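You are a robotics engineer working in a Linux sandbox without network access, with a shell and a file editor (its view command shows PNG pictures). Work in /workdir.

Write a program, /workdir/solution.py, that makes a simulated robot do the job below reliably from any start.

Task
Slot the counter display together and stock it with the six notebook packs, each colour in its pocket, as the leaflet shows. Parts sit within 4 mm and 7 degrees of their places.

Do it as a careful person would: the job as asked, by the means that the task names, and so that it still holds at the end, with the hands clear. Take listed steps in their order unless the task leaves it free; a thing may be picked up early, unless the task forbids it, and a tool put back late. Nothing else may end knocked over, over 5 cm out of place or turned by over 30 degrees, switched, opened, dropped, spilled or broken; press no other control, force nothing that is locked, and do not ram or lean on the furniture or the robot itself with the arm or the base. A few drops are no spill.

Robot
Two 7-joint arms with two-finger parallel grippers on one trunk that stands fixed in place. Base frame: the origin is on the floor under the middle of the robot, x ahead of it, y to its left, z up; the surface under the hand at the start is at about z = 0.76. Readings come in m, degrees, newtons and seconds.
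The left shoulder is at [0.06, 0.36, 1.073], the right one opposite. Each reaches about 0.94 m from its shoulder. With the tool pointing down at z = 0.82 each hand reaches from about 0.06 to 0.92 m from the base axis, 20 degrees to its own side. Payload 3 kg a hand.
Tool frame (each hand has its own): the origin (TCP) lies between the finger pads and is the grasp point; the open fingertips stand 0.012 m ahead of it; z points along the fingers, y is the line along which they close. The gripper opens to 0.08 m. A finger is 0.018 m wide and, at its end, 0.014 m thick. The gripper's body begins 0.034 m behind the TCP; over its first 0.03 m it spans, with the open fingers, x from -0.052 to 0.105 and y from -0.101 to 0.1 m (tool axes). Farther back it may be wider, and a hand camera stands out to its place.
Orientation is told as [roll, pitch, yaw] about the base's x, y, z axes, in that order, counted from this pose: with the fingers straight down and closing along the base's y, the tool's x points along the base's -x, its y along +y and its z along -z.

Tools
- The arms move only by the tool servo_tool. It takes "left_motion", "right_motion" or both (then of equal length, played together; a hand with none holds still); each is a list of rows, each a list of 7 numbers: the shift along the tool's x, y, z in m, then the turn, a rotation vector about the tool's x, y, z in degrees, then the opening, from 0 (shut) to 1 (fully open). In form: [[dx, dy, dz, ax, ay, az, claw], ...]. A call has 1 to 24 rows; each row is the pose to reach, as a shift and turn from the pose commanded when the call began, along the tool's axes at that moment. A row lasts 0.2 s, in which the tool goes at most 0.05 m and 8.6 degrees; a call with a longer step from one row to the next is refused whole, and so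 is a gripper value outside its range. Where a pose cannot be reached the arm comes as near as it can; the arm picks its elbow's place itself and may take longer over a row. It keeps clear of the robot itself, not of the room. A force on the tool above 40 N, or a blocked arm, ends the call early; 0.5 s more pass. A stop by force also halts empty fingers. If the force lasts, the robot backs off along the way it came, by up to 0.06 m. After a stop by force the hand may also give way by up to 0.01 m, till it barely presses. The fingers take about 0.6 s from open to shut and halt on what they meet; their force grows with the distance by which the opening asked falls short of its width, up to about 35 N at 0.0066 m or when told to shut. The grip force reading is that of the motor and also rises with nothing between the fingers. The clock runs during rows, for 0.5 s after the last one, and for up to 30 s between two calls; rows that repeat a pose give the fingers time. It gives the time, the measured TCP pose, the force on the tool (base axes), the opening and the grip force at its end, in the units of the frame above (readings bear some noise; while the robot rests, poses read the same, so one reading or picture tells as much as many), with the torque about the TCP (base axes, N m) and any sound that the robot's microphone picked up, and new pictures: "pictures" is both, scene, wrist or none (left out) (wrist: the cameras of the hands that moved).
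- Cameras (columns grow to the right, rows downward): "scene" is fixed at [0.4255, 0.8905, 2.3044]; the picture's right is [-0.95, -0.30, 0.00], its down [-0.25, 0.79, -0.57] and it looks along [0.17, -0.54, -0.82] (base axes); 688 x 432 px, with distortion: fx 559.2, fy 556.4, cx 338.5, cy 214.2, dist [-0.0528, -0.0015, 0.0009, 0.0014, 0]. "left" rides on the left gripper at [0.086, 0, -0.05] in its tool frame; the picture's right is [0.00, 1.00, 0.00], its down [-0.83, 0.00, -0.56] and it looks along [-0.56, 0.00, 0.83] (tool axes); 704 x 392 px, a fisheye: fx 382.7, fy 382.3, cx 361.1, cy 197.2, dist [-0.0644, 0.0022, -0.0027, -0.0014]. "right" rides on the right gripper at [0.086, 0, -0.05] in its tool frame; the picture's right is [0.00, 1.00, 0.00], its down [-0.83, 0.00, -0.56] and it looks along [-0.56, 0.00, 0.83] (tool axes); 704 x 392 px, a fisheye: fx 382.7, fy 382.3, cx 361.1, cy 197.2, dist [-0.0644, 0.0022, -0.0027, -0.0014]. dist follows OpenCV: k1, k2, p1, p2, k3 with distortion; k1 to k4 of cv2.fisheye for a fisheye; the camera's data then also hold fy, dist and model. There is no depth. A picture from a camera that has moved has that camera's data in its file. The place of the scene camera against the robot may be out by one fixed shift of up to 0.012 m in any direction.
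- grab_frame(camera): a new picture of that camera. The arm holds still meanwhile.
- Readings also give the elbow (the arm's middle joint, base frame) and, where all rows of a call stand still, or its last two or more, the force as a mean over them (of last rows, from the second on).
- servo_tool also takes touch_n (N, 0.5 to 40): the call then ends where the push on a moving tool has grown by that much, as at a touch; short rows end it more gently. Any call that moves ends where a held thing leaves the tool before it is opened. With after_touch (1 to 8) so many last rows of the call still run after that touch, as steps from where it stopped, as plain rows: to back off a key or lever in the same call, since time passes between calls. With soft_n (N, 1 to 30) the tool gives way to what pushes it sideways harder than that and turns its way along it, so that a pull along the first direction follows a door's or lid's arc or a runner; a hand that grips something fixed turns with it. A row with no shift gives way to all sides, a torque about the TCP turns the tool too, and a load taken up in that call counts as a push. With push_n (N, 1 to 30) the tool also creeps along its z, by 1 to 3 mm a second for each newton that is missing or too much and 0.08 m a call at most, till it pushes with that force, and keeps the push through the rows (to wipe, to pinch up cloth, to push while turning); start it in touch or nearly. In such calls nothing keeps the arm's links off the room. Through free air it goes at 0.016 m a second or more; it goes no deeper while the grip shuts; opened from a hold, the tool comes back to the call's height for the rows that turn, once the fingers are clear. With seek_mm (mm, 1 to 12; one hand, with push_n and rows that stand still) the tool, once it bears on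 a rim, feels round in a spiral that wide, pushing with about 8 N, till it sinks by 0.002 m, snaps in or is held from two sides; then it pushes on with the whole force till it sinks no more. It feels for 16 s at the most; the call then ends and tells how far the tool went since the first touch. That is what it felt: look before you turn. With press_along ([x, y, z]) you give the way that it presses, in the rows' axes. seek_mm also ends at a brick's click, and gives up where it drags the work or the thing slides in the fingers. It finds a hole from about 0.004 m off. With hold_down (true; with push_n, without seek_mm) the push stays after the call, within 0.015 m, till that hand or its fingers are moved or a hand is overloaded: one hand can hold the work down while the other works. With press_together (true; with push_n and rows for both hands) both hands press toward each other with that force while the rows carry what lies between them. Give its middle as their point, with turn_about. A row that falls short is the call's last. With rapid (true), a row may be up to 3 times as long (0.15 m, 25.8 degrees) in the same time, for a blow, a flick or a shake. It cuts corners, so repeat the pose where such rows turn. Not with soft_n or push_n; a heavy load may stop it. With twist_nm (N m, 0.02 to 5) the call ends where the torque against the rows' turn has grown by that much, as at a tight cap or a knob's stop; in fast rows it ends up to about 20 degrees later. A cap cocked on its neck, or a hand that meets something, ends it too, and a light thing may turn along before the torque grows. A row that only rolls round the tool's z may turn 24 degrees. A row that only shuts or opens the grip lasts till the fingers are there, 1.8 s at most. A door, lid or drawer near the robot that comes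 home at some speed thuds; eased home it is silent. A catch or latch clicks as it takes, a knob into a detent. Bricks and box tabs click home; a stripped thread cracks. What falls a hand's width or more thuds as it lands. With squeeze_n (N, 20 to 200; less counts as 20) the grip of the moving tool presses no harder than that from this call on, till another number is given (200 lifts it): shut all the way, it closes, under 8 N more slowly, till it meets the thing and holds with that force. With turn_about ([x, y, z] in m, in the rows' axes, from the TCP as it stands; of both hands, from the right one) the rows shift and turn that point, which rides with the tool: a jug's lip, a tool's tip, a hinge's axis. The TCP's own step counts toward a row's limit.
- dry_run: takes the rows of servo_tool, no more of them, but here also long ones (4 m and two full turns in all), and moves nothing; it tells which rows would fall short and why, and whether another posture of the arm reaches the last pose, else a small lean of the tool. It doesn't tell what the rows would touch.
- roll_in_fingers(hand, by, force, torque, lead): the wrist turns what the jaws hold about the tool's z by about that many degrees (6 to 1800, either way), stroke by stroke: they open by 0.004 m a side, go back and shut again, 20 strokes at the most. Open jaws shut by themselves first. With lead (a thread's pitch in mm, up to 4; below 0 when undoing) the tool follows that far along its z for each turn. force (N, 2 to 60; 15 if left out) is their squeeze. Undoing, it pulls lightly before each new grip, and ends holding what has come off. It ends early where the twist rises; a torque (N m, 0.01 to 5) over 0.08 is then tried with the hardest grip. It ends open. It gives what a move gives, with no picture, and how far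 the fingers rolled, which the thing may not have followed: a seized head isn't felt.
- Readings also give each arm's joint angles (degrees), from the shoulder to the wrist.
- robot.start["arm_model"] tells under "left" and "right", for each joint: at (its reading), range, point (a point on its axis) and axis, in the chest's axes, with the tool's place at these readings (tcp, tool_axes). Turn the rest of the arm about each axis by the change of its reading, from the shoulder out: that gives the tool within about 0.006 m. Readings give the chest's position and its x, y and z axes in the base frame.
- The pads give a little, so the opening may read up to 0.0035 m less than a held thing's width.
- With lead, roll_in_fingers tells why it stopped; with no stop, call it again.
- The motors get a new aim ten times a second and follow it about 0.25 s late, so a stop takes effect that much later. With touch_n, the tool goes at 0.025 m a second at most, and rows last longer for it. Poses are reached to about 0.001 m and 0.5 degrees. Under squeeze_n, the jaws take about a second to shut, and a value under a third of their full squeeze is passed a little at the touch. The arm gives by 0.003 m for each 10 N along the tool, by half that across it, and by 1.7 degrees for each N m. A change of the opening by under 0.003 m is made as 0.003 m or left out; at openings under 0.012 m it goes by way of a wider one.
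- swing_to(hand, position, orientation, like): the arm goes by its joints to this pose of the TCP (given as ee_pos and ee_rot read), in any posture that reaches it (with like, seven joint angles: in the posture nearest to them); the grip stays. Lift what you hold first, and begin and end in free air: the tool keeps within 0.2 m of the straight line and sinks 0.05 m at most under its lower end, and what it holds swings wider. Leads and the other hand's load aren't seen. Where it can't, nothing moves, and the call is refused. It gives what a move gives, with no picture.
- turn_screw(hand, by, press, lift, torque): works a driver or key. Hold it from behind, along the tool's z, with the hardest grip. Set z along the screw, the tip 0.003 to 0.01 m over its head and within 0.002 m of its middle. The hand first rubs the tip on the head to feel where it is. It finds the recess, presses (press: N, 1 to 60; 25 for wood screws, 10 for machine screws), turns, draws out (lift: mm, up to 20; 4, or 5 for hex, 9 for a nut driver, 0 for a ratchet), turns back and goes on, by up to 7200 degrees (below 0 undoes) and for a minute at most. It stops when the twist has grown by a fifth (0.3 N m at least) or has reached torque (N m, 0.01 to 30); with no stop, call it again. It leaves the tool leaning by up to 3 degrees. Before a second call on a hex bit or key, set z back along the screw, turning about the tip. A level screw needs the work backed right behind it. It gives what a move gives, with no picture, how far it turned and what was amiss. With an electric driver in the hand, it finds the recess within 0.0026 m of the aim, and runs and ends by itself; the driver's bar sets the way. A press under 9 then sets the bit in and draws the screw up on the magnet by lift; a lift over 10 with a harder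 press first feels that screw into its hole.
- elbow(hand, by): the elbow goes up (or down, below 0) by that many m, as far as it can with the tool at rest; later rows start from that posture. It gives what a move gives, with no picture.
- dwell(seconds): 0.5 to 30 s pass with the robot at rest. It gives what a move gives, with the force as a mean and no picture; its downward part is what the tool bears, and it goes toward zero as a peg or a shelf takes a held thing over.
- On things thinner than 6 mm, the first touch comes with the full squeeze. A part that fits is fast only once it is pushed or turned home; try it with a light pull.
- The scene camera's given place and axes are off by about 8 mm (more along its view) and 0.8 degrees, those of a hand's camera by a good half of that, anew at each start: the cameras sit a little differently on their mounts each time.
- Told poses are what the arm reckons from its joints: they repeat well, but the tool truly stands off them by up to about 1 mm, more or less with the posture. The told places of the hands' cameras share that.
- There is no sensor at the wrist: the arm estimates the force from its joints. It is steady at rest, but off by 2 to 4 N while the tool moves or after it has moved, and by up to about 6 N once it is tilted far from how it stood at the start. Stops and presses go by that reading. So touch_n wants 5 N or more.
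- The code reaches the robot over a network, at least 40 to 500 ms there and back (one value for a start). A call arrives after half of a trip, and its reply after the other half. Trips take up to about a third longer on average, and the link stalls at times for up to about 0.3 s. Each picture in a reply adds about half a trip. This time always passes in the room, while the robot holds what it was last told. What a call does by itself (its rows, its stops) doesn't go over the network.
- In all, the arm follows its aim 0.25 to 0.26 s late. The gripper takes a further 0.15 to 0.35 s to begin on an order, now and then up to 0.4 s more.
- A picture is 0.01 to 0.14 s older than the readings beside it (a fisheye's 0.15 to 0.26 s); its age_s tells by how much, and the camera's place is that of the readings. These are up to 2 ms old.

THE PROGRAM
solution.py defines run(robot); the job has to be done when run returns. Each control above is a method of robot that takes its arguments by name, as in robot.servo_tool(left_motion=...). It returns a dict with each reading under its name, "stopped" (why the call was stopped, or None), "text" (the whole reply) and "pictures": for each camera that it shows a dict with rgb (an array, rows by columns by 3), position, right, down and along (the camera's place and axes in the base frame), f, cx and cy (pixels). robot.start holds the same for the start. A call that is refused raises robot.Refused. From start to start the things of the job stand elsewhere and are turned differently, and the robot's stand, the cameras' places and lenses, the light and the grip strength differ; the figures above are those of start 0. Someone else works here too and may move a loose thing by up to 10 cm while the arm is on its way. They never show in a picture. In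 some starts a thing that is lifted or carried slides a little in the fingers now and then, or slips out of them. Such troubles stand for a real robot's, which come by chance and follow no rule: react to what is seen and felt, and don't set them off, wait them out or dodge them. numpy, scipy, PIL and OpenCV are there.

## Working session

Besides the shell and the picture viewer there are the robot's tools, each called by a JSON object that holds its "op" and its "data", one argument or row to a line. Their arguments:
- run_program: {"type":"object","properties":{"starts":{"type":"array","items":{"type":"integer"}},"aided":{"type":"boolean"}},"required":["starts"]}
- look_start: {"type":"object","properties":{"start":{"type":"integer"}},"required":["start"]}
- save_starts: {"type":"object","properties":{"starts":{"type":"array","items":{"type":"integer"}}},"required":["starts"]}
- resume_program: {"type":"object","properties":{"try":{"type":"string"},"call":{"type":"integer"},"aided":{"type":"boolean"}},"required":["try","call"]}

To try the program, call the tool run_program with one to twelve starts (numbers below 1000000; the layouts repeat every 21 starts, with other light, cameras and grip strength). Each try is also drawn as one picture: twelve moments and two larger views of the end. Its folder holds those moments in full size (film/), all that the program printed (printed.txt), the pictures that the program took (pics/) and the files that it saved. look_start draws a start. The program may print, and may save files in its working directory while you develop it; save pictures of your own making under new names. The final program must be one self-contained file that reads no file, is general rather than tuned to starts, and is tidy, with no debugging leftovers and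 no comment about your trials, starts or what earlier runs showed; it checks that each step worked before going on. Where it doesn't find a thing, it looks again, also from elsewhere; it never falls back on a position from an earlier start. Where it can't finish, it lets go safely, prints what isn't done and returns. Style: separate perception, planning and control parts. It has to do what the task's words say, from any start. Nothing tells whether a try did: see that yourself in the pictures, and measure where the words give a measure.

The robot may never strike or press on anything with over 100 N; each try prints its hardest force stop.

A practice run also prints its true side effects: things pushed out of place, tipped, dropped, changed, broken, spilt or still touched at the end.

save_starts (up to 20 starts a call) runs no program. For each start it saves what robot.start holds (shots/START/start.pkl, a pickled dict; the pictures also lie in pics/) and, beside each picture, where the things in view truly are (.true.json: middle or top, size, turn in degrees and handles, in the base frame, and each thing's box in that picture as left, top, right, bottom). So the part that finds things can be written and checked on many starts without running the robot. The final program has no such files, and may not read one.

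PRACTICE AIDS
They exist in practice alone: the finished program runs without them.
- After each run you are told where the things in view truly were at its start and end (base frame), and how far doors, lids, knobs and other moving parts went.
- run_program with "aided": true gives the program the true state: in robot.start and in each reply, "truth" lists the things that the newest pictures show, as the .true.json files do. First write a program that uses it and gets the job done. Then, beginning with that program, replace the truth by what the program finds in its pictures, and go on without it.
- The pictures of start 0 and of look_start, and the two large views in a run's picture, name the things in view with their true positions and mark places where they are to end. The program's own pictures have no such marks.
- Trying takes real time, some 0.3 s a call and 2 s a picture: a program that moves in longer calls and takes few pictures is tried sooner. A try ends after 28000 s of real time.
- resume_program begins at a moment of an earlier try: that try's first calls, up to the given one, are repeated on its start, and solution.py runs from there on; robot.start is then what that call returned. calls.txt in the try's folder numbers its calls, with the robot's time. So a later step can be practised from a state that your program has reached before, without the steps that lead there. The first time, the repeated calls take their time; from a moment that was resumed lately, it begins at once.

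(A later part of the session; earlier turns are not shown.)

```bash
cd /workdir; cat src/c_planning.py | sed -n 345,700p
```

```text
    leaning = [body for body in scene if body is not part and body.shape.size[1] == PLATE and leans(body)]
    firm = [body for body in scene if body is not part and body not in leaning]
    firm += [Body(body.kind, stood_up(body.pose)) for body in leaning]
    options = usable(options, as_gripped(part), firm, APPROACH, least)
    options = with_room(options, as_gripped(part), leaning, least=-0.006, ample=least)
    return sorted((grasp.changed(part=part, cost=grasp.cost + 2.5 * snags(grasp)) for grasp in options), key=cost_of)


class Goal:
    """Where a part is to go: its poses there, the things round it, and from how high it may be let go."""

    def __init__(self, part, place, scene, drop=0.0):
        self.places, self.drop = [place @ turn for turn in turns_of(part)], drop
        self.scene = [body for body in scene if body is not part]

    def ways(self, options, least=0.0015, backs=(0,)):
        """The grasps that suit the goal, each with the pose that it gives the part; the best first."""
        found = [(grasp, place) for place in self.places
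                 for grasp in usable(options, raised(place, self.drop), self.scene, backs, least)]
        return sorted(found, key=lambda way: way[0].cost)


def plan_grasp(part, scene, goal=None, least=0.0015):
    """The best plain grasp that has reach and room both where the part is and at its goal."""
    options = ways_to_take(part, plain_grasps(part.kind), scene, least)
    if goal is not None:
        options = [grasp for grasp, _ in goal.ways(options)]
    return options[0] if options else None


def cost_of(grasp):
    return np.inf if grasp is None else grasp.cost


def plan_pick(part, scene, goal):
    """A grasp for a part in any pose: one that suits the goal, or else one that leads to such a grasp
    by way of the table or of the other hand."""
    grasp = plan_grasp(part, scene, goal)
    if grasp is not None and not part.snags:
        return grasp
    options, others = ways_to_take(part, all_grasps(part.kind), scene), [body for body in scene if body is not part]
    direct = next((grasp for grasp, _ in goal.ways(options)), None)
    options = [grasp for grasp in options if grasp.cost + 6 < cost_of(direct)]
    if not options:
        return direct
    takers = [grasp for grasp, _ in goal.ways(all_grasps(part.kind))]
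    givers = options[:6] + options[6::1 + len(options) // 30]
    stops = [] if direct else plan_stops(part, goal, others)
    ways = itertools.chain((grasp for stop in stops for grasp, _ in stop.ways(options)),
                           (giver for giver in givers if any(meetings(giver, takers, others))),
                           (giver for giver in givers[:12] if any(relays(giver, takers, others))))
    return next(ways, direct)


def plan_stops(part, goal, scene):
    """The ways to stand a riser or a pack on the table for a new grip: first those from which it can
    go to the goal, then those from which it can go to one of these."""
    turns = {"pack": [pose()], "low riser": [pose(), pose(pitch=90)],
             "tall riser": [pose(), pose(pitch=90), pose(roll=90)]}.get(part.kind, [])
    spots = [spot for spot in table_spots(np.array([0.5, 0, TABLE_Z]), (-0.45, 0.45)) if not yaw_of(spot)]
    rooms = clearance([Body("spot", np.eye(4), Shape().block(0.1, 0.1, 0.15))], spots, scene, 0.1)
    sides = np.array([spot[1, 3] for spot in spots])
    spots = [spots[np.argmax(np.where(side * sides > 0.1, rooms, -1) - 0.01 * np.abs(sides))] for side in SIDE.values()]
    places = [come_to_rest(part.shape, spot @ pose(yaw=yaw) @ turn @ pose(-part.shape.middle))
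              for spot in spots for turn in turns for yaw in range(0, 180 if part.reversible else 360, 45)]
    stops = [Goal(part, place, scene) for place in places if room_for(part, place, scene)[0] >= 0.015]

    def grips(ways):
        return {(grasp.hand, grasp.grip.tobytes()): grasp.cost for grasp, _ in ways[::-1]}

    offers, found = {stop: grips(stop.ways(all_grasps(part.kind), 0.003, APPROACH)) for stop in stops}, []
    wanted = grips(goal.ways(all_grasps(part.kind))) if stops else {}
    for _ in range(2):
        costs = {stop: min((cost + wanted[key] for key, cost in offer.items() if key in wanted), default=np.inf)
                 for stop, offer in offers.items() if stop not in found}
        level = sorted((stop for stop in costs if costs[stop] < np.inf), key=costs.get)
        wanted = {key: cost + costs[stop] for stop in level[::-1] for key, cost in offers[stop].items()}
        found += level
    return found


MEETINGS = np.array([pose((x, y, z), yaw, pitch, roll) for x in (0.45, 0.55, 0.68) for y in (0, 0.13, -0.13)
                     for z in (0.93, 1.02, 1.12) for yaw in both_ways(0, 30) for pitch in both_ways(0, 25)
                     for roll in both_ways(0, 20)])


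def meetings(giver, takers, scene):
    """The ways in which one hand can offer its part so that the other gets one of the takers' grasps:
    each as that grasp and the part's pose."""
    part = giver.part
    giving = [body for back in (0, 0.04) for body in hand_bodies(backed_off(giver.grip, back), giver.gape)]
    wrist = apply(giver.grip, (0, 0, -WRIST_TO_TCP))
    takers = [grasp for grasp in takers if grasp.hand != giver.hand
              and np.linalg.norm(apply(grasp.grip, (0, 0, -WRIST_TO_TCP)) - wrist) > WRISTS_APART]
    takers = with_room(takers, np.eye(4), giving, (0, 0.035, STAND_OFF), HANDS_APART, HANDS_APART + 0.006)
    for taker in takers[:6] + takers[6::1 + len(takers) // 14]:
        grips = {grasp.hand: grasp.grip for grasp in (giver, taker)}
        across = unit(apply(grips["left"], (0, 0, -WRIST_TO_TCP)) - apply(grips["right"], (0, 0, -WRIST_TO_TCP)))
        up = -grips["left"][:3, 2] - grips["right"][:3, 2] + 0.05 * (grips["left"][:3, 0] + grips["right"][:3, 0])
        up = unit(up - (up @ across) * across)
        frame = pose((giver.grip + taker.grip)[:3, 3] / 2)
        frame[:3, :3] = np.transpose([np.cross(across, up), across, up])
        places = MEETINGS @ inverse(frame)
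        able, strain = np.ones(len(places), bool), 3 * places[:, 2, 3] + 2 * np.abs(places[:, 1, 3])
        for hand, back in itertools.product(HANDS, (0, STAND_OFF)):
            tools = backed_off(places @ grips[hand], back)
            arm = Wrist(hand, tools)
            able &= reaches(hand, tools) & (tilt_of(tools) < 100)
            strain += (tilt_of(tools) / 70) ** 2 + ((arm.bend - 70) / 70) ** 2 + (arm.twist / TWIST_SPAN) ** 4
        movers = [Body(part.kind, np.eye(4)), *giving, *hand_bodies(backed_off(taker.grip, 0.03), FULL_OPENING)]
        places = places[able][np.argsort(strain[able])[:60]]
        places = places[clearance(movers, places, [*scene, TABLE]) >= 0.05]
        if len(places):
            yield taker.changed(part=part), places[0]


def relays(giver, takers, scene):
    """The meetings after which the first hand can take the part back with one of the takers' grasps."""
    firm = [grasp for grasp in all_grasps(giver.part.kind) if grasp.depth > 0.02]
    return (meeting for meeting in meetings(giver, firm, scene) if any(meetings(meeting[0], takers, scene)))


def cautious_steps(distance, narrows):
    """Steps along a way; they are shortest round the depths at which something may be met."""
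    depths = np.linspace(0, distance, int(np.ceil(max(distance, 0) / 0.0011)) + 1)[1:]
    near = np.abs(depths[:, None] - narrows).min(1) < 0.0045
    return depths[near | (np.arange(len(depths))[::-1] % 3 == 0)]


POST_LEAN, POST_INSET = 8.0, 0.003


def post_corner(hand):
    """Toward which corner of its hole a post is led: the back one on the hand's own side."""
    return np.array([-SIDE[hand], 1.0, 0])


def entering_pose(kind, place, hand):
    """How a part goes down toward its place: a panel with its back corner first, a post leaning
    with one corner well inside the hole, and a part for a pocket a little off the back wall."""
    if kind == "panel":
        corner = pose((0.07, 0, 0))
        return place @ corner @ pose(pitch=2.5) @ inverse(corner)
    if kind == "post":
        way = post_corner(hand)
        corner = pose(place[:3, 3] + way * POST_SIDE / 2)
        return corner @ step_pose([*-way * POST_INSET, *np.cross(EZ, way) * POST_LEAN]) @ inverse(corner) @ place
    return pose((0, -0.0015 * (kind in POCKETED), 0)) @ place


def plan_true_up(post, place, scene, hands):
    """A wide grasp round the top of a leaning post, were it upright, that closes along its lean."""
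    closing = np.argmax(np.abs((inverse(place) @ post.pose)[:2, 2]))
    options = [grasp.changed(width=0.032) for grasp in all_grasps("post")
               if grasp.hand in hands and abs(grasp.grip[closing, 1]) > 0.9 and grasp.grip[2, 3] > POST_LENGTH - 0.02]
    return next(iter(usable(options, place, scene, (0, STAND_OFF))), None)


def looking_pose(target, bearing, distance, dip=CAMERA_DIP, tilt=0.0):
    """The tool's pose whose camera sees the target from that far, along that bearing and dip."""
    tool = tool_pose((0, 0, 0), bearing, -tilt)
    ray = pose(yaw=bearing, pitch=dip)[:3, 0]
    return pose(target - distance * ray - apply(tool, CAMERA_IN_TOOL)) @ tool


def plan_lookout(hand, target, bearings, scene, keep_off=(), distances=(0.24, 0.28, 0.32, 0.36, 0.4, 0.45),
                 slants=((45, 0), (35, 12), (60, 0))):
    """Where an empty hand can stand to see the target: near to it, and along a liked bearing."""
    options = itertools.product(enumerate(bearings), enumerate(distances), enumerate(slants))
    movers = hand_movers(FULL_OPENING)
    for (_, bearing), (_, distance), (_, slant) in sorted(options, key=lambda o: sum(rank for rank, _ in o)):
        tool = looking_pose(target, bearing, distance, *slant)
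        if (reaches(hand, tool) and tool[2, 3] > TABLE_Z + 0.06 and clearance(movers, tool, scene)[0] >= 0.03
                and clearance(movers, tool, keep_off, 0.08)[0] >= 0.07):
            return tool
    return None


TABLE_FRONT = 0.39                              # no thing is set down nearer than this
SITE_X, SITE_YAW = 0.53, -90.0
SITE_SHIFT, SITE_TURN = 0.018, 6.0              # how near to the site is near enough
CARRY_LEAN = 15.0


def plan_site(plinth, scene):
    """Where the display is to be built: facing the robot, in reach of both hands, clear of the racks."""
    sites = [pose((SITE_X, y, TABLE_Z), SITE_YAW) for y in np.arange(-0.12, 0.121, 0.01)]
    deep = Body("plinth", pose((0, 0.05, 0)), Shape().block(*plinth.shape.size[:2] + (0, 0.1), PLINTH_TOP))
    room = clearance([deep], sites, scene, 0.06)
    return sites[int(np.argmax(room - 0.2 * np.abs([site[1, 3] for site in sites])))]


def turn_to(place, goal):
    return wrap(yaw_of(goal) - yaw_of(place))


def swept_by(plinth, site):
    """The room that the plinth takes on its way to the site, and with the fingertips that turn it there."""
    shift, turn = site[:3, 3] - plinth.pose[:3, 3], turn_to(plinth.pose, site)
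    wide = Shape().block(*plinth.shape.size[:2] + 0.04 * (abs(turn) > SITE_TURN), PLINTH_TOP)
    return ([Body("plinth", pose(shift * share) @ plinth.pose) for share in np.linspace(0, 1, 6)]
            + [Body("plinth", site @ pose(yaw=-turn * share), wide) for share in np.linspace(0, 1, 2 + int(abs(turn) / 12))])


def leading(flags):
    """How many of the flags are set, from the first one on."""
    return int(np.argmin(np.r_[flags, False]))


def free_run(hand, tools, scene):
    """The first of these poses, as far as the shut hand and its arm have reach and room."""
    tools = np.array(tools)
    free = (clearance(hand_movers(0.0), tools, scene, 0.01) >= 0.008) & (arm_room(hand, tools, scene) >= 0.01)
    return tools[:leading(reaches(hand, tools) & free)]


def plan_drag(plinth, site, scene):
    """Fingertips on the plinth's leading rim draw it toward the site; it lags a little behind them.
    Returns the hand and its poses."""
    shift = 1.06 * (site[:3, 3] - plinth.pose[:3, 3])
    heading, rim = unit(shift @ plinth.pose[:3, :3]), plinth.shape.size[:2] / 2 - 0.017
    point = apply(plinth.pose, heading / np.max(np.abs(heading[:2]) / rim) + (PLINTH_TOP + FINGER_TIP) * EZ)
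    runs = [(hand, free_run(hand, [tool_pose(point + shift * share, yaw * SIDE[hand])
                                   for share in np.linspace(0, 1, 20)], scene))
            for hand, yaw in itertools.product(HANDS, (-90, -45, -135, 0))]
    return max(((hand, run) for hand, run in runs if len(run) > 3), default=None,
               key=lambda option: len(option[1]) - Wrist(option[0], option[1][0]).stretch)


def plan_carry(plinth, site, scene):
    """Both hands lean outward, take the plinth between their shut fingertips, and slide and turn it toward
    the site as far as they can. Returns each hand's pose in the plinth's frame, and the plinth's poses."""
    turn, half, shift = turn_to(plinth.pose, site), plinth.shape.size / 2, site[:3, 3] - plinth.pose[:3, 3]
    places = np.array([pose(shift * min(1, share * max(1, abs(turn) / 30))) @ plinth.pose @ pose(yaw=turn * share)
                       for share in np.linspace(0, 1, 3 + int(abs(turn) / 3 + np.linalg.norm(shift) / 0.01))])

    def hold(hand, out, share):
        sideways, options = np.copysign(1, turn) * np.cross(EZ, out), []
        lever = share * min(0.07, np.abs(sideways) @ half - 0.025)
        for yaw in range(0, 360, 45):
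            away = np.abs(out) @ half + np.abs(out @ pose(yaw=yaw)[:3, :3]) @ (0.009, 0.017, 0) + 0.011
            tip = step_pose([*out * away + sideways * lever + 0.015 * EZ, *np.cross(EZ, out) * CARRY_LEAN])
            grip = tip @ tool_pose(FINGER_TIP * EZ, yaw)
            run = free_run(hand, places @ grip, scene)
            options.append((len(run), SIDE[hand] * (places[len(run) // 2] @ grip)[1, 0], lever, grip))
        return max(options, key=lambda option: option[0] + option[1])

    plans = []
    for out in (EX, EY, -EX, -EY):
        if (plinth.pose[1, :3] @ out) > 0.2:
            holds = [[hold(hand, SIDE[hand] * out, share) for share in both_ways(0, 0.5, 1)] for hand in HANDS]
            for counts, cameras_out, levers, grips in itertools.starmap(zip, itertools.product(*holds)):
                grips = dict(zip(HANDS, grips))
                count = min(*counts, leading(arms_apart({hand: places @ grips[hand] for hand in HANDS}) >= ARMS_APART))
                if count >= min(4, len(places)) and 0 <= sum(levers) <= 0.08:
                    plans.append((count + sum(cameras_out) / 2 - 10 * np.ptp(levers), grips, places[:count]))
    return max(plans, key=lambda plan: plan[0])[1:] if plans else None


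def plan_touch(part, shifts, scene):
    """A hand and its poses, to draw the part through these shifts with a fingertip on its leading half."""
    for lead in (0.02, 0.035, 0):
        over = part.middle + lead * unit(shifts[-1, :3, 3]) + 0.3 * EZ
        shares = [free_share(point, (point - 0.6 * EZ)[None], part, 0.003)[0]
                  for point in over + 0.007 * np.array([EX, EY, -EX, -EY])]
        if max(shares) == 1:
            continue
        top = over + (FINGER_TIP - 0.6 * min(shares) - 0.003) * EZ
        for hand, tilt, yaw in itertools.product(sorted(HANDS, key=lambda hand: -SIDE[hand] * top[1]),
                                                 (0, 15, 30), range(0, 360, 30)):
            path = shifts @ tool_pose(top, yaw, -tilt)
            if len(free_run(hand, path, scene)) == len(path):
                return hand, path
    return None


def plan_nudge(part, scene, handy):
    """A part that cannot be gripped where it lies is drawn to a place where it is handy, along a way
    on which it does not tip over. Returns the hand and its poses."""
    others, flat = [body for body in scene if body is not part], come_to_rest(part.shape, part.pose)
    size, least = part.shape.size, min(0.008, room_for(part, part.pose, others)[0] - 0.001)
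    ways = [pose(yaw=yaw)[:3, :3] @ flat[:3, np.argmin(np.abs(flat[2, :3]) - size)] for yaw in range(0, 360, 30)]
    ways = [way for way in ways if np.max(np.abs(way @ flat[:3, :3]) / size) * (np.abs(flat[2, :3]) @ size) < 0.62]
    for distance, way in itertools.product((0.02, 0.04, 0.06, 0.08, 0.11, 0.14, 0.18, 0.23), ways):
        shifts, moved = np.array([pose(way * distance * share) for share in np.linspace(0, 1, 11)]), copy.copy(part)
        moved.pose = shifts[-1] @ flat
        if (moved.middle[0] >= TABLE_FRONT and room_for(part, shifts @ part.pose, others).min() >= least
                and room_for(part, moved.pose, others)[0] >= 0.008):
            plan = plan_touch(part, shifts, others)
            if plan and handy(moved, others):
                return plan
    return None


def table_spots(near, span):
    """Places on the strip of table in front of the racks, the nearest first."""
    spots = [pose((x, y, TABLE_Z), yaw) for x in np.arange(TABLE_FRONT, 0.6, 0.025) for y in np.arange(*span, 0.025)
             for yaw in (0, 90) if (y > span[0] + 0.04 if yaw else x > TABLE_FRONT + 0.02)]
    return sorted(spots, key=lambda spot: np.linalg.norm(spot[:3, 3] - near))


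def plan_aside(hold, held, scene):
    """A free spot for a part that is held in that pose, with its lowest face on the table."""
    level = come_to_rest(hold.part.shape, held)
    middle = apply(level, hold.part.shape.middle)
    places = np.array(table_spots(middle, (-0.6, 0.6))) @ pose((-middle[0], -middle[1], -TABLE_Z)) @ level
    rooms = room_for(hold.part, places, scene)
    return next((place for margin in (0.055, 0.02) for place in places[rooms >= margin]
                 if usable([hold], place, scene)), None)


SMALL_PULL, SMALL_TURN = 0.04, 20.0             # well short of putting a rack out of place


def plan_pull(rack, home, scene):
    """Where a rack is to be drawn so that its parts can be taken. The board rack goes back to its
    home later; the others stay, and are drawn only a little."""
    base, origin, yaw = rack[0], home[:3, 3], yaw_of(home)
    if base.kind == "post stand":
        way = unit((SHOULDER["left" if origin[1] > 0 else "right"] - origin) * (1, 1, 0))
        turn = np.clip(wrap(np.degrees(np.arctan2(way[1], way[0])) + 90 - yaw, 180), -SMALL_TURN, SMALL_TURN)
        places = (pose(origin + way * SMALL_PULL * shift, yaw + turn * share)
                  for shift in (1, 0.75, 0.5) for share in (1, 0.5, 0))
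    else:
        pulls = np.arange(0.025, 0.24, 0.01) if base.kind == "board rack" else (0.03, SMALL_PULL)
        places = (home @ pose((0, -pull, 0)) for spare in (0.03, 0.012, 0.002) for pull in pulls
                  if all_handy(rack, home @ pose((0, spare - pull, 0)), scene))
    place = next((place for place in places if room_for(base, place, scene)[0] >= 0.008
                  and plan_handle(rack, place, scene)), base.pose)
    distance, angle = gap_between(base.pose, place)
    return place if distance > 0.005 or angle > 4 else None


def all_handy(rack, place, scene):
    """Whether the rack's parts could be taken from straight above, were it at that place."""
    motion = place @ inverse(rack[0].pose)
    return all(usable([grasp for grasp in plain_grasps(part.kind) if tilt_of(grasp.grip) < 1], motion @ as_gripped(part), scene)
               for part in rack[1:])


def plan_handle(rack, place, scene):
    """The foremost part by which the rack can be slid to that place, and the grasp for it."""
    for part in sorted(rack[1:], key=lambda part: part.middle[0]):
        options = ways_to_take(part, plain_grasps(part.kind), [*scene, *rack])
        for grasp in usable(options, place @ inverse(rack[0].pose) @ as_gripped(part), scene):
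            return grasp.changed(part=part)
    return None
```

```bash
cd /workdir; sed -n 1,400p src/e_job.py
```

```text
# ======================================================================================
# JOB
# ======================================================================================

REST = {hand: tool_pose((0.38, 0.57 * SIDE[hand], 1.06)) for hand in HANDS}
SURVEYS = (
    (("left", (0.4, 0.22, 1.12), 0, 0), ("left", (0.6, 0.25, 1.12), 0, 0),
     ("right", (0.4, -0.2, 1.12), 0, 0), ("right", (0.62, -0.2, 1.13), -25, 0),
     ("right", (0.74, -0.4, 1.13), 10, -10)),
    (("left", (0.42, 0.45, 1.15), -50, 0), ("left", (0.66, 0.3, 1.15), -90, 0),
     ("left", (0.42, 0.15, 1.15), 30, 0), ("right", (0.42, -0.15, 1.15), -30, 0),
     ("right", (0.45, -0.5, 1.15), 40, 0), ("right", (0.72, -0.2, 1.15), -40, -10)),
)
ATTEMPTS = 7
OFFSETS = np.array([(0, 0, 0), (0, -1, 0), (0, 1.2, 0), (1, 0, 0), (-1, 0, 0), (0, -1.8, 0), (0, 2, 0)]) / 1000    # of the tries at a place
SEATED = 0.007                                  # a part this near to its floor is past all narrows


class Handling:
    """Moves the hands among the things on the table: looks, takes, hands over and puts down."""

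    def __init__(self, robot):
        self.arms, self.table = Arms(robot), Table()
        self.held = {}                  # hand: the grasp that it has made

    # ---- Moving and looking

    def view(self, hand):
        arms = self.arms
        return View(arms.picture(hand), hand, self.table.mounts[hand],
                    {h: arms.tool(h) for h in HANDS}, {h: arms.opening(h) for h in HANDS})

    def movers(self, hand):
        return hand_movers(self.arms.opening(hand), self.held.get(hand))

    def hand_at(self, hand):
        """The hand and its load, where they are now."""
        bodies = self.movers(hand)
        move_bodies(bodies, self.arms.aim[hand])
        return bodies

    def loaded_hand(self, hand):
        return self.hand_at(hand) if hand in self.held else []

    def go(self, hand, goal, make_way=True):
        """Takes a hand and its load along a free route; an idle hand in the way goes to rest first."""
        other = OTHER[hand]
        path, room = route(hand, self.arms.aim[hand], goal, self.movers(hand), self.table.scene() + self.loaded_hand(other))
        if room < -0.002:
            raise Trouble(f"there is no free way for the {hand} hand")
        if make_way and other not in self.held:
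            if clearance(self.movers(hand), path, self.hand_at(other), 0.08).min() < 0.065:
                self.rest(other)
        self.arms.travel(hand, path)

    def rest(self, hand, afresh=False):
        with suppress(FellShort):
            self.go(hand, REST[hand], make_way=False)
        if afresh or self.arms.wound_up(hand):
            self.arms.unwind(hand, REST[hand])

    def lower(self, hand, distance, newtons=8.0, narrows=()):
        """Goes down that far, gently at first, at last and past the narrows, which are given as depths.
        Returns how much of the way is left."""
        start = self.arms.tool(hand)[2, 3]
        self.arms.probe(hand, np.outer(cautious_steps(distance, [0.003, *narrows, distance - 0.003]), -EZ), newtons)
        return distance - (start - self.arms.tool(hand)[2, 3])

    def look_from(self, hand, tool):
        self.arms.set_opening(hand, FULL_OPENING)
        with suppress(FellShort):
            self.go(hand, tool)
        return self.view(hand)

    def lookout(self, hand, target, bearings, **options):
        """Where an empty hand can see the target from. Its bearings count toward the other side."""
        return plan_lookout(hand, target, [-SIDE[hand] * bearing for bearing in bearings],
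                            self.table.scene(), self.loaded_hand(OTHER[hand]), **options)

    def look_at(self, hand, target, bearings, **options):
        tool = self.lookout(hand, target, bearings, **options)
        if tool is None:
            raise Trouble(f"the {hand} hand finds no place to look from")
        return self.look_from(hand, tool)

    def look_round(self, target):
        """Views of the table round the target, from high up and from one side after another."""
        near = "left" if target[1] > 0 else "right"
        for hand, bearing in ((near, 130), (near, 65), (near, 0), (OTHER[near], 50), (OTHER[near], 105), (near, -55)):
            tool = self.lookout(hand, np.array([*target[:2], TABLE_Z + 0.03]), (bearing, bearing - 20, bearing + 20),
                                distances=(0.38, 0.44, 0.5), slants=((65, 0), (52, 0)))
            if tool is not None and hand not in self.held:
                if OTHER[hand] not in self.held:
                    self.rest(OTHER[hand])
                yield self.look_from(hand, tool)

    def survey(self):
        views = []
        for hand in HANDS:
            self.arms.straight(hand, raised(self.arms.aim[hand], 1.12 - self.arms.aim[hand][2, 3]))
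        for stations in SURVEYS:
            for hand in HANDS:
                self.arms.straight(OTHER[hand], raised(REST[OTHER[hand]], 0.06), 0.045)
                for _, position, yaw, pitch in (station for station in stations if station[0] == hand):
                    self.arms.straight(hand, tool_pose(position, yaw, pitch), 0.045)
                    views.append(self.view(hand))
            missing = self.table.read(views)
            if missing is None:
                return
        raise Trouble(f"the {missing} was not found")

    def locate(self, body, views, span=0.012):
        """Makes sure of the place of the body and its group from these views, or else from further ones."""
        group = self.table.group_of(body)
        if self.table.confirm(views, group, span, [body for hand in self.held for body in self.hand_at(hand)[2:]]):
            return
        if group in self.table.loose:
            self.search_for(body)
            return
        views = []
        for view in self.look_round(group[0].middle):
            views.append(view)
            if self.table.find_again(views, group):
                return
        raise Trouble(f"the {group[0].name} is lost")

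    def search_for(self, part):
        """Looks for a part that is not where it was: round that place first, then farther off."""
        self.table.lose(part)
        views = []
        for shift in ((0, 0, 0), (-0.12, 0.14, 0), (-0.12, -0.14, 0), (0.16, 0, 0)):
            target, views = part.middle + shift, views[:2]
            for count, view in enumerate(self.look_round(target), 1):
                views.append(view)
                if count == 4 and self.table.find_lost(views, part, target):
                    return
            if len(views) > 1 and self.table.find_lost(views, part, target):
                return
        raise Trouble(f"the {part.name} is lost")

    # ---- Taking and putting down

    def take(self, plan, name):
        """Grips a part. The plan gives the grasp, with its part, for things as they stand now."""
        for _ in range(6):
            grasp = plan()
            if grasp is None:
                raise Trouble(f"the {name} cannot be gripped where it is")
            hand, part, tool = grasp.hand, grasp.part, as_gripped(grasp.part) @ grasp.grip
            views = [self.look_from(hand, within_reach(hand, backed_off(tool, STAND_OFF)))]
            stand_off = self.arms.aim[hand]
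            self.locate(part, views)
            distance, angle = gap_between(tool, as_gripped(part) @ grasp.grip)
            if distance > 0.008 or angle > 5 or self.arms.aim[hand] is not stand_off:
                continue
            if part in self.table.racked and not self.table.measure_racked(views, part):
                self.search_for(part)
            elif ways_to_take(part, [grasp], self.table.scene(), least=0.0) and self.close_on(grasp, as_gripped(part)):
                return hand
        raise Trouble(f"the {name} could not be gripped")

    def close_on(self, grasp, place):
        """Goes in from the stand-off, rights the part to that pose, and grips. Fingers that take a thin
        part by its edges first feel for what it lies on."""
        arms, hand, part, tool = self.arms, grasp.hand, grasp.part, place @ grasp.grip
        lean = ((part.pose - place) @ backed_off(grasp.grip, grasp.depth - FINGER_TIP))[:3, 3]
        steps = cautious_steps(grasp.depth + WAY_IN, [WAY_IN])
        part.snags.append(grasp.first_grip)
        arms.set_opening(hand, grasp.gape)
        arms.straight(hand, pose(lean) @ backed_off(tool, grasp.depth + WAY_IN), 0.015)
        if not arms.probe(hand, np.outer(steps, tool[:3, 2]) - np.outer(np.clip((steps - WAY_IN) / 0.009 - 0.4, 0, 1), lean)):
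            part.pose = place
            arms.settle(hand, tool, np.zeros(3), 0.0006)
            if grasp.depth < PLATE and arms.probe(hand, np.outer(np.arange(1, 6) * 0.001, tool[:3, 2]), 6):
                arms.straight(hand, backed_off(arms.aim[hand], 0.0004))
            asked, squeeze = hold_for(part, grasp)
            arms.set_opening(hand, asked, squeeze)
            if max(asked + 0.002, grasp.width - 0.003) < arms.opening(hand) < grasp.width + 0.003:
                self.held[hand] = grasp
                arms.gripping.add(hand)
                part.snags.pop()
                return True
            arms.set_opening(hand, grasp.gape)
        arms.straight(hand, within_reach(hand, backed_off(tool, STAND_OFF)), 0.015)
        return False

    def lift_out(self, hand):
        """A post that leans is wedged in its stand, and so it is set upright first."""
        arms, part = self.arms, self.held[hand].part
        part.homes.append(part.pose)
        self.table.remove(part)
        tool = within_reach(hand, stood_up(part.pose) @ inverse(part.pose) @ arms.aim[hand])
        part.pose = stood_up(part.pose)
        lifted = within_reach(hand, pose(way_out(part, tool, self.movers(hand), self.table.scene())) @ tool)
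        arms.travel(hand, leg(hand, arms.aim[hand], tool, 0.003, 1.2) + [tool] + leg(hand, tool, lifted, 0.008))

    def let_go(self, hand):
        hold = self.held.pop(hand)
        self.arms.gripping.discard(hand)
        self.arms.set_opening(hand, hold.gape)
        with suppress(FellShort):
            self.arms.straight(hand, within_reach(hand, backed_off(self.arms.aim[hand], hold.depth + 0.018)), 0.012)

    def hand_over(self, giver, goal):
        """The other hand takes the part over, with a grasp that suits the goal or leads to one that does."""
        hold, taker = self.held[giver], OTHER[giver]
        part = hold.part
        takers, scene = [grasp for grasp, _ in goal.ways(all_grasps(part.kind))], self.table.scene()
        meeting = next(itertools.chain(meetings(hold, takers, scene), relays(hold, takers, scene)), None)
        if meeting is None:
            raise Trouble(f"the {part.name} cannot be handed over")
        grasp, place = meeting
        self.rest(taker)
        self.go(giver, place @ hold.grip)
        for _ in range(3):
            part.pose = self.arms.tool(giver) @ inverse(hold.flat_grip)
            views = [self.look_from(taker, backed_off(part.pose @ grasp.grip, STAND_OFF)), self.view(giver)]
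            before = part.pose
            if not self.table.measure_offered(views, part, self.arms.tool(giver)):
                raise Trouble(f"the {part.name} is not to be seen in the fingers")
            hold.grip = inverse(part.pose) @ self.arms.tool(giver)
            if gap_between(before @ grasp.grip, part.pose @ grasp.grip)[0] < 0.008 and self.close_on(grasp, part.pose):
                self.let_go(giver)
                self.rest(giver)
                return
        raise Trouble(f"the {part.name} could not be handed over")

    def pick(self, part, goal):
        """Gets the part into a hand in a way that suits the goal. Returns that hand and the part's pose there."""
        table = self.table
        for _ in range(5):
            if not self.held:
                if [part] in table.loose and plan_pick(part, table.scene(), goal) is None:
                    self.nudge(part, lambda moved, others: plan_pick(moved, others, goal))
                self.lift_out(self.take(lambda: plan_pick(part, table.scene(), goal), part.name))
            (hand, hold), = self.held.items()
            for _, place in goal.ways([hold], least=0.0):
                return hand, place
            stops = (place for stop in plan_stops(part, goal, table.scene()) for _, place in stop.ways([hold], least=0.0))
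            place = next(stops, None)
            if place is None:
                self.hand_over(hand, goal)
            else:
                self.put_down(hand, place)
        raise Trouble(f"the {part.name} is held the wrong way")

    def put_down(self, hand, place):
        hold = self.held[hand]
        self.go(hand, raised(place @ hold.grip, 0.035))
        self.lower(hand, 0.037)
        hold.part.pose = max((place @ turn for turn in turns_of(hold.part)), key=lambda turned: turned[2, 2].round(2))
        self.table.loose.append([hold.part])
        self.let_go(hand)

    def put_aside(self, hand):
        """Puts what the hand holds on a free spot of the table, the way up that it is held."""
        hold = self.held[hand]
        held = self.arms.aim[hand] @ inverse(hold.grip)
        place = plan_aside(hold, held, self.table.scene())
        if place is None:
            raise Trouble(f"there is no room to put the {hold.part.name} down")
        self.put_down(hand, place)

    def free_hands(self):
        """After a step that went wrong: notes what has left the fingers, and takes empty hands into free air."""
        arms, table = self.arms, self.table
        for hand, hold in list(self.held.items()):
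            if hold.part in table.scene():
                self.let_go(hand)
            elif not arms.holds(hand):
                del self.held[hand]
                arms.gripping.discard(hand)
                if not self.held:
                    hold.part.pose = arms.tool(hand) @ inverse(hold.grip)
                    table.lose(hold.part)
        for hand in HANDS:
            if hand not in self.held:
                with suppress(FellShort):
                    for tool in (backed_off(arms.aim[hand], 0.04), raised(backed_off(arms.aim[hand], 0.04), 0.03)):
                        if tool[2, 3] < REST[hand][2, 3] + 0.1:
                            arms.straight(hand, within_reach(hand, tool), 0.015)

    # ---- Sliding things over the table

    def overlook(self, body):
        """A view of the whole of a thing on the table, from the nearer hand."""
        return self.look_at("left" if body.middle[1] > 0 else "right", body.middle, (25, 50, 0, 75),
                            distances=(0.3, 0.35, 0.4, 0.46), slants=((62, 0), (50, 0)))

    def hover(self, tools):
        """Brings shut hands over these poses. Two hands need their plain postures to come close together."""
        for hand in HANDS:
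            if hand not in tools or len(tools) > 1:
                self.rest(hand, afresh=hand in tools)
        for hand, tool in tools.items():
            self.arms.set_opening(hand, 0)
            self.go(hand, raised(tool, 0.05), make_way=False)

    def rise_and_see(self, hands, body, place):
        """Lifts the hands off a thing that they were to slide to that place, and sees how far it came."""
        aim, group, start = self.arms.aim, self.table.group_of(body), body.pose
        self.arms.follow({hand: [raised(aim[hand], lift) for lift in (0.01, 0.04, 0.07)] for hand in hands})
        aim.update({hand: self.arms.tool(hand) for hand in hands})
        place_bodies(group, place)
        views = [self.overlook(body)]
        self.table.track(views, group, start)
        self.locate(body, views)

    def drag(self, body, hand, tools, newtons):
        """Draws a thing over the table with shut fingertips on its top."""
        arms = self.arms
        self.hover({hand: tools[0]})
        arms.straight(hand, raised(tools[0], 0.008))
        touched = self.lower(hand, 0.016, 6) > 0.001
        start = arms.tool(hand)
        if touched:
            arms.draw(hand, [tool[:3, 3] - tools[0][:3, 3] for tool in tools], newtons)
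        shift = pose((arms.tool(hand) - start)[:3, 3] * (1, 1, 0))
        self.rise_and_see([hand], body, come_to_rest(body.shape, shift @ body.pose))

    def nudge(self, part, handy):
        """Draws a part to a place where it is handy. Tells whether there was a way to."""
        plan = plan_nudge(part, self.table.scene(), handy)
        if plan is not None:
            self.drag(part, *plan, 6)
        return plan is not None


class Job(Handling):
    """The leaflet's steps, and what has to be made ready for them."""

    def __init__(self, robot):
        super().__init__(robot)
        self.steps = leaflet()
        self.site, self.homes = None, {}

    # ---- Making room

    def frame_at_site(self):
        return [Body("plinth", self.site), *self.table.display[1:],
                *(Body(step.name, self.site @ step.place) for step in self.steps_left()
                  if step.name == "panel" or step.name in BOARD_HEIGHT)]

    def clear_away(self, zone):
        """Sets aside the risers that stand in the zone, or where they could not be gripped later."""
        table, frame, left = self.table, self.frame_at_site(), []

        def fine(riser, others):
            place = next(step.place for step in self.steps if step.name == riser.kind)
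            pocket = Goal(riser, self.site @ place, frame, POCKETED[riser.kind])
            return room_for(riser, riser.pose, zone)[0] >= 0.02 and plan_grasp(riser, others + frame, pocket) is not None

        def goals_for(riser):
            others = table.scene(without=[riser])
            low, high = sorted(rack[0].pose[1, 3] for rack in table.racks[:2])
            spots = table_spots(riser.middle, (low - 0.115, high + 0.25))
            rooms = room_for(riser, spots, [*others, *frame, *zone])
            for margin, (spot, room) in itertools.product((0.05, 0.025), zip(spots, rooms)):
                if room >= margin and fine(Body(riser.kind, spot), others):
                    yield Goal(riser, spot, others)

        for _ in range(12):
            risers = [part for part, in table.loose if "riser" in part.kind and part not in left
                      and not fine(part, table.scene(without=[part, *table.display]))]
            if not risers:
                return
            free = [riser for riser in risers if plan_grasp(riser, table.scene())]
            riser = max(free or risers, key=lambda body: body.middle[2])
            if not free and riser.pose[2, 2] > 0.99 and self.nudge(riser, functools.partial(plan_grasp, least=0.008)):
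                continue
            goals = itertools.tee(itertools.islice(goals_for(riser), 40))
            goal = next(itertools.chain((goal for goal in goals[0] if plan_grasp(riser, table.scene(), goal)), goals[1]), None)
            if goal is not None:
                self.put_down(*self.pick(riser, goal))
            elif room_for(riser, riser.pose, zone)[0] >= 0.005:
                left.append(riser)
            else:
                raise Trouble(f"there is no room for the {riser.name}")
        raise Trouble("the risers could not be set aside")

    def bring_plinth(self):
        """Slides the plinth to where both hands reach all of it, and turns it to face the robot."""
        table, plinth = self.table, self.table.display[0]
        self.site = plan_site(plinth, table.racked)
        for attempt in range(10):
            distance, angle = gap_between(plinth.pose, self.site)
            slack = 1 + attempt // 6
            if distance < slack * SITE_SHIFT and angle < slack * SITE_TURN:
                self.site = plinth.pose
                return
            self.clear_away(swept_by(plinth, self.site))
            if attempt == 0:
                self.locate(plinth, [self.overlook(plinth)])
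            plan = plan_carry(plinth, self.site, table.racked) if distance < 0.09 else None
            if plan is None:
                self.drag_plinth()
            else:
                self.carry_plinth(plan)
```

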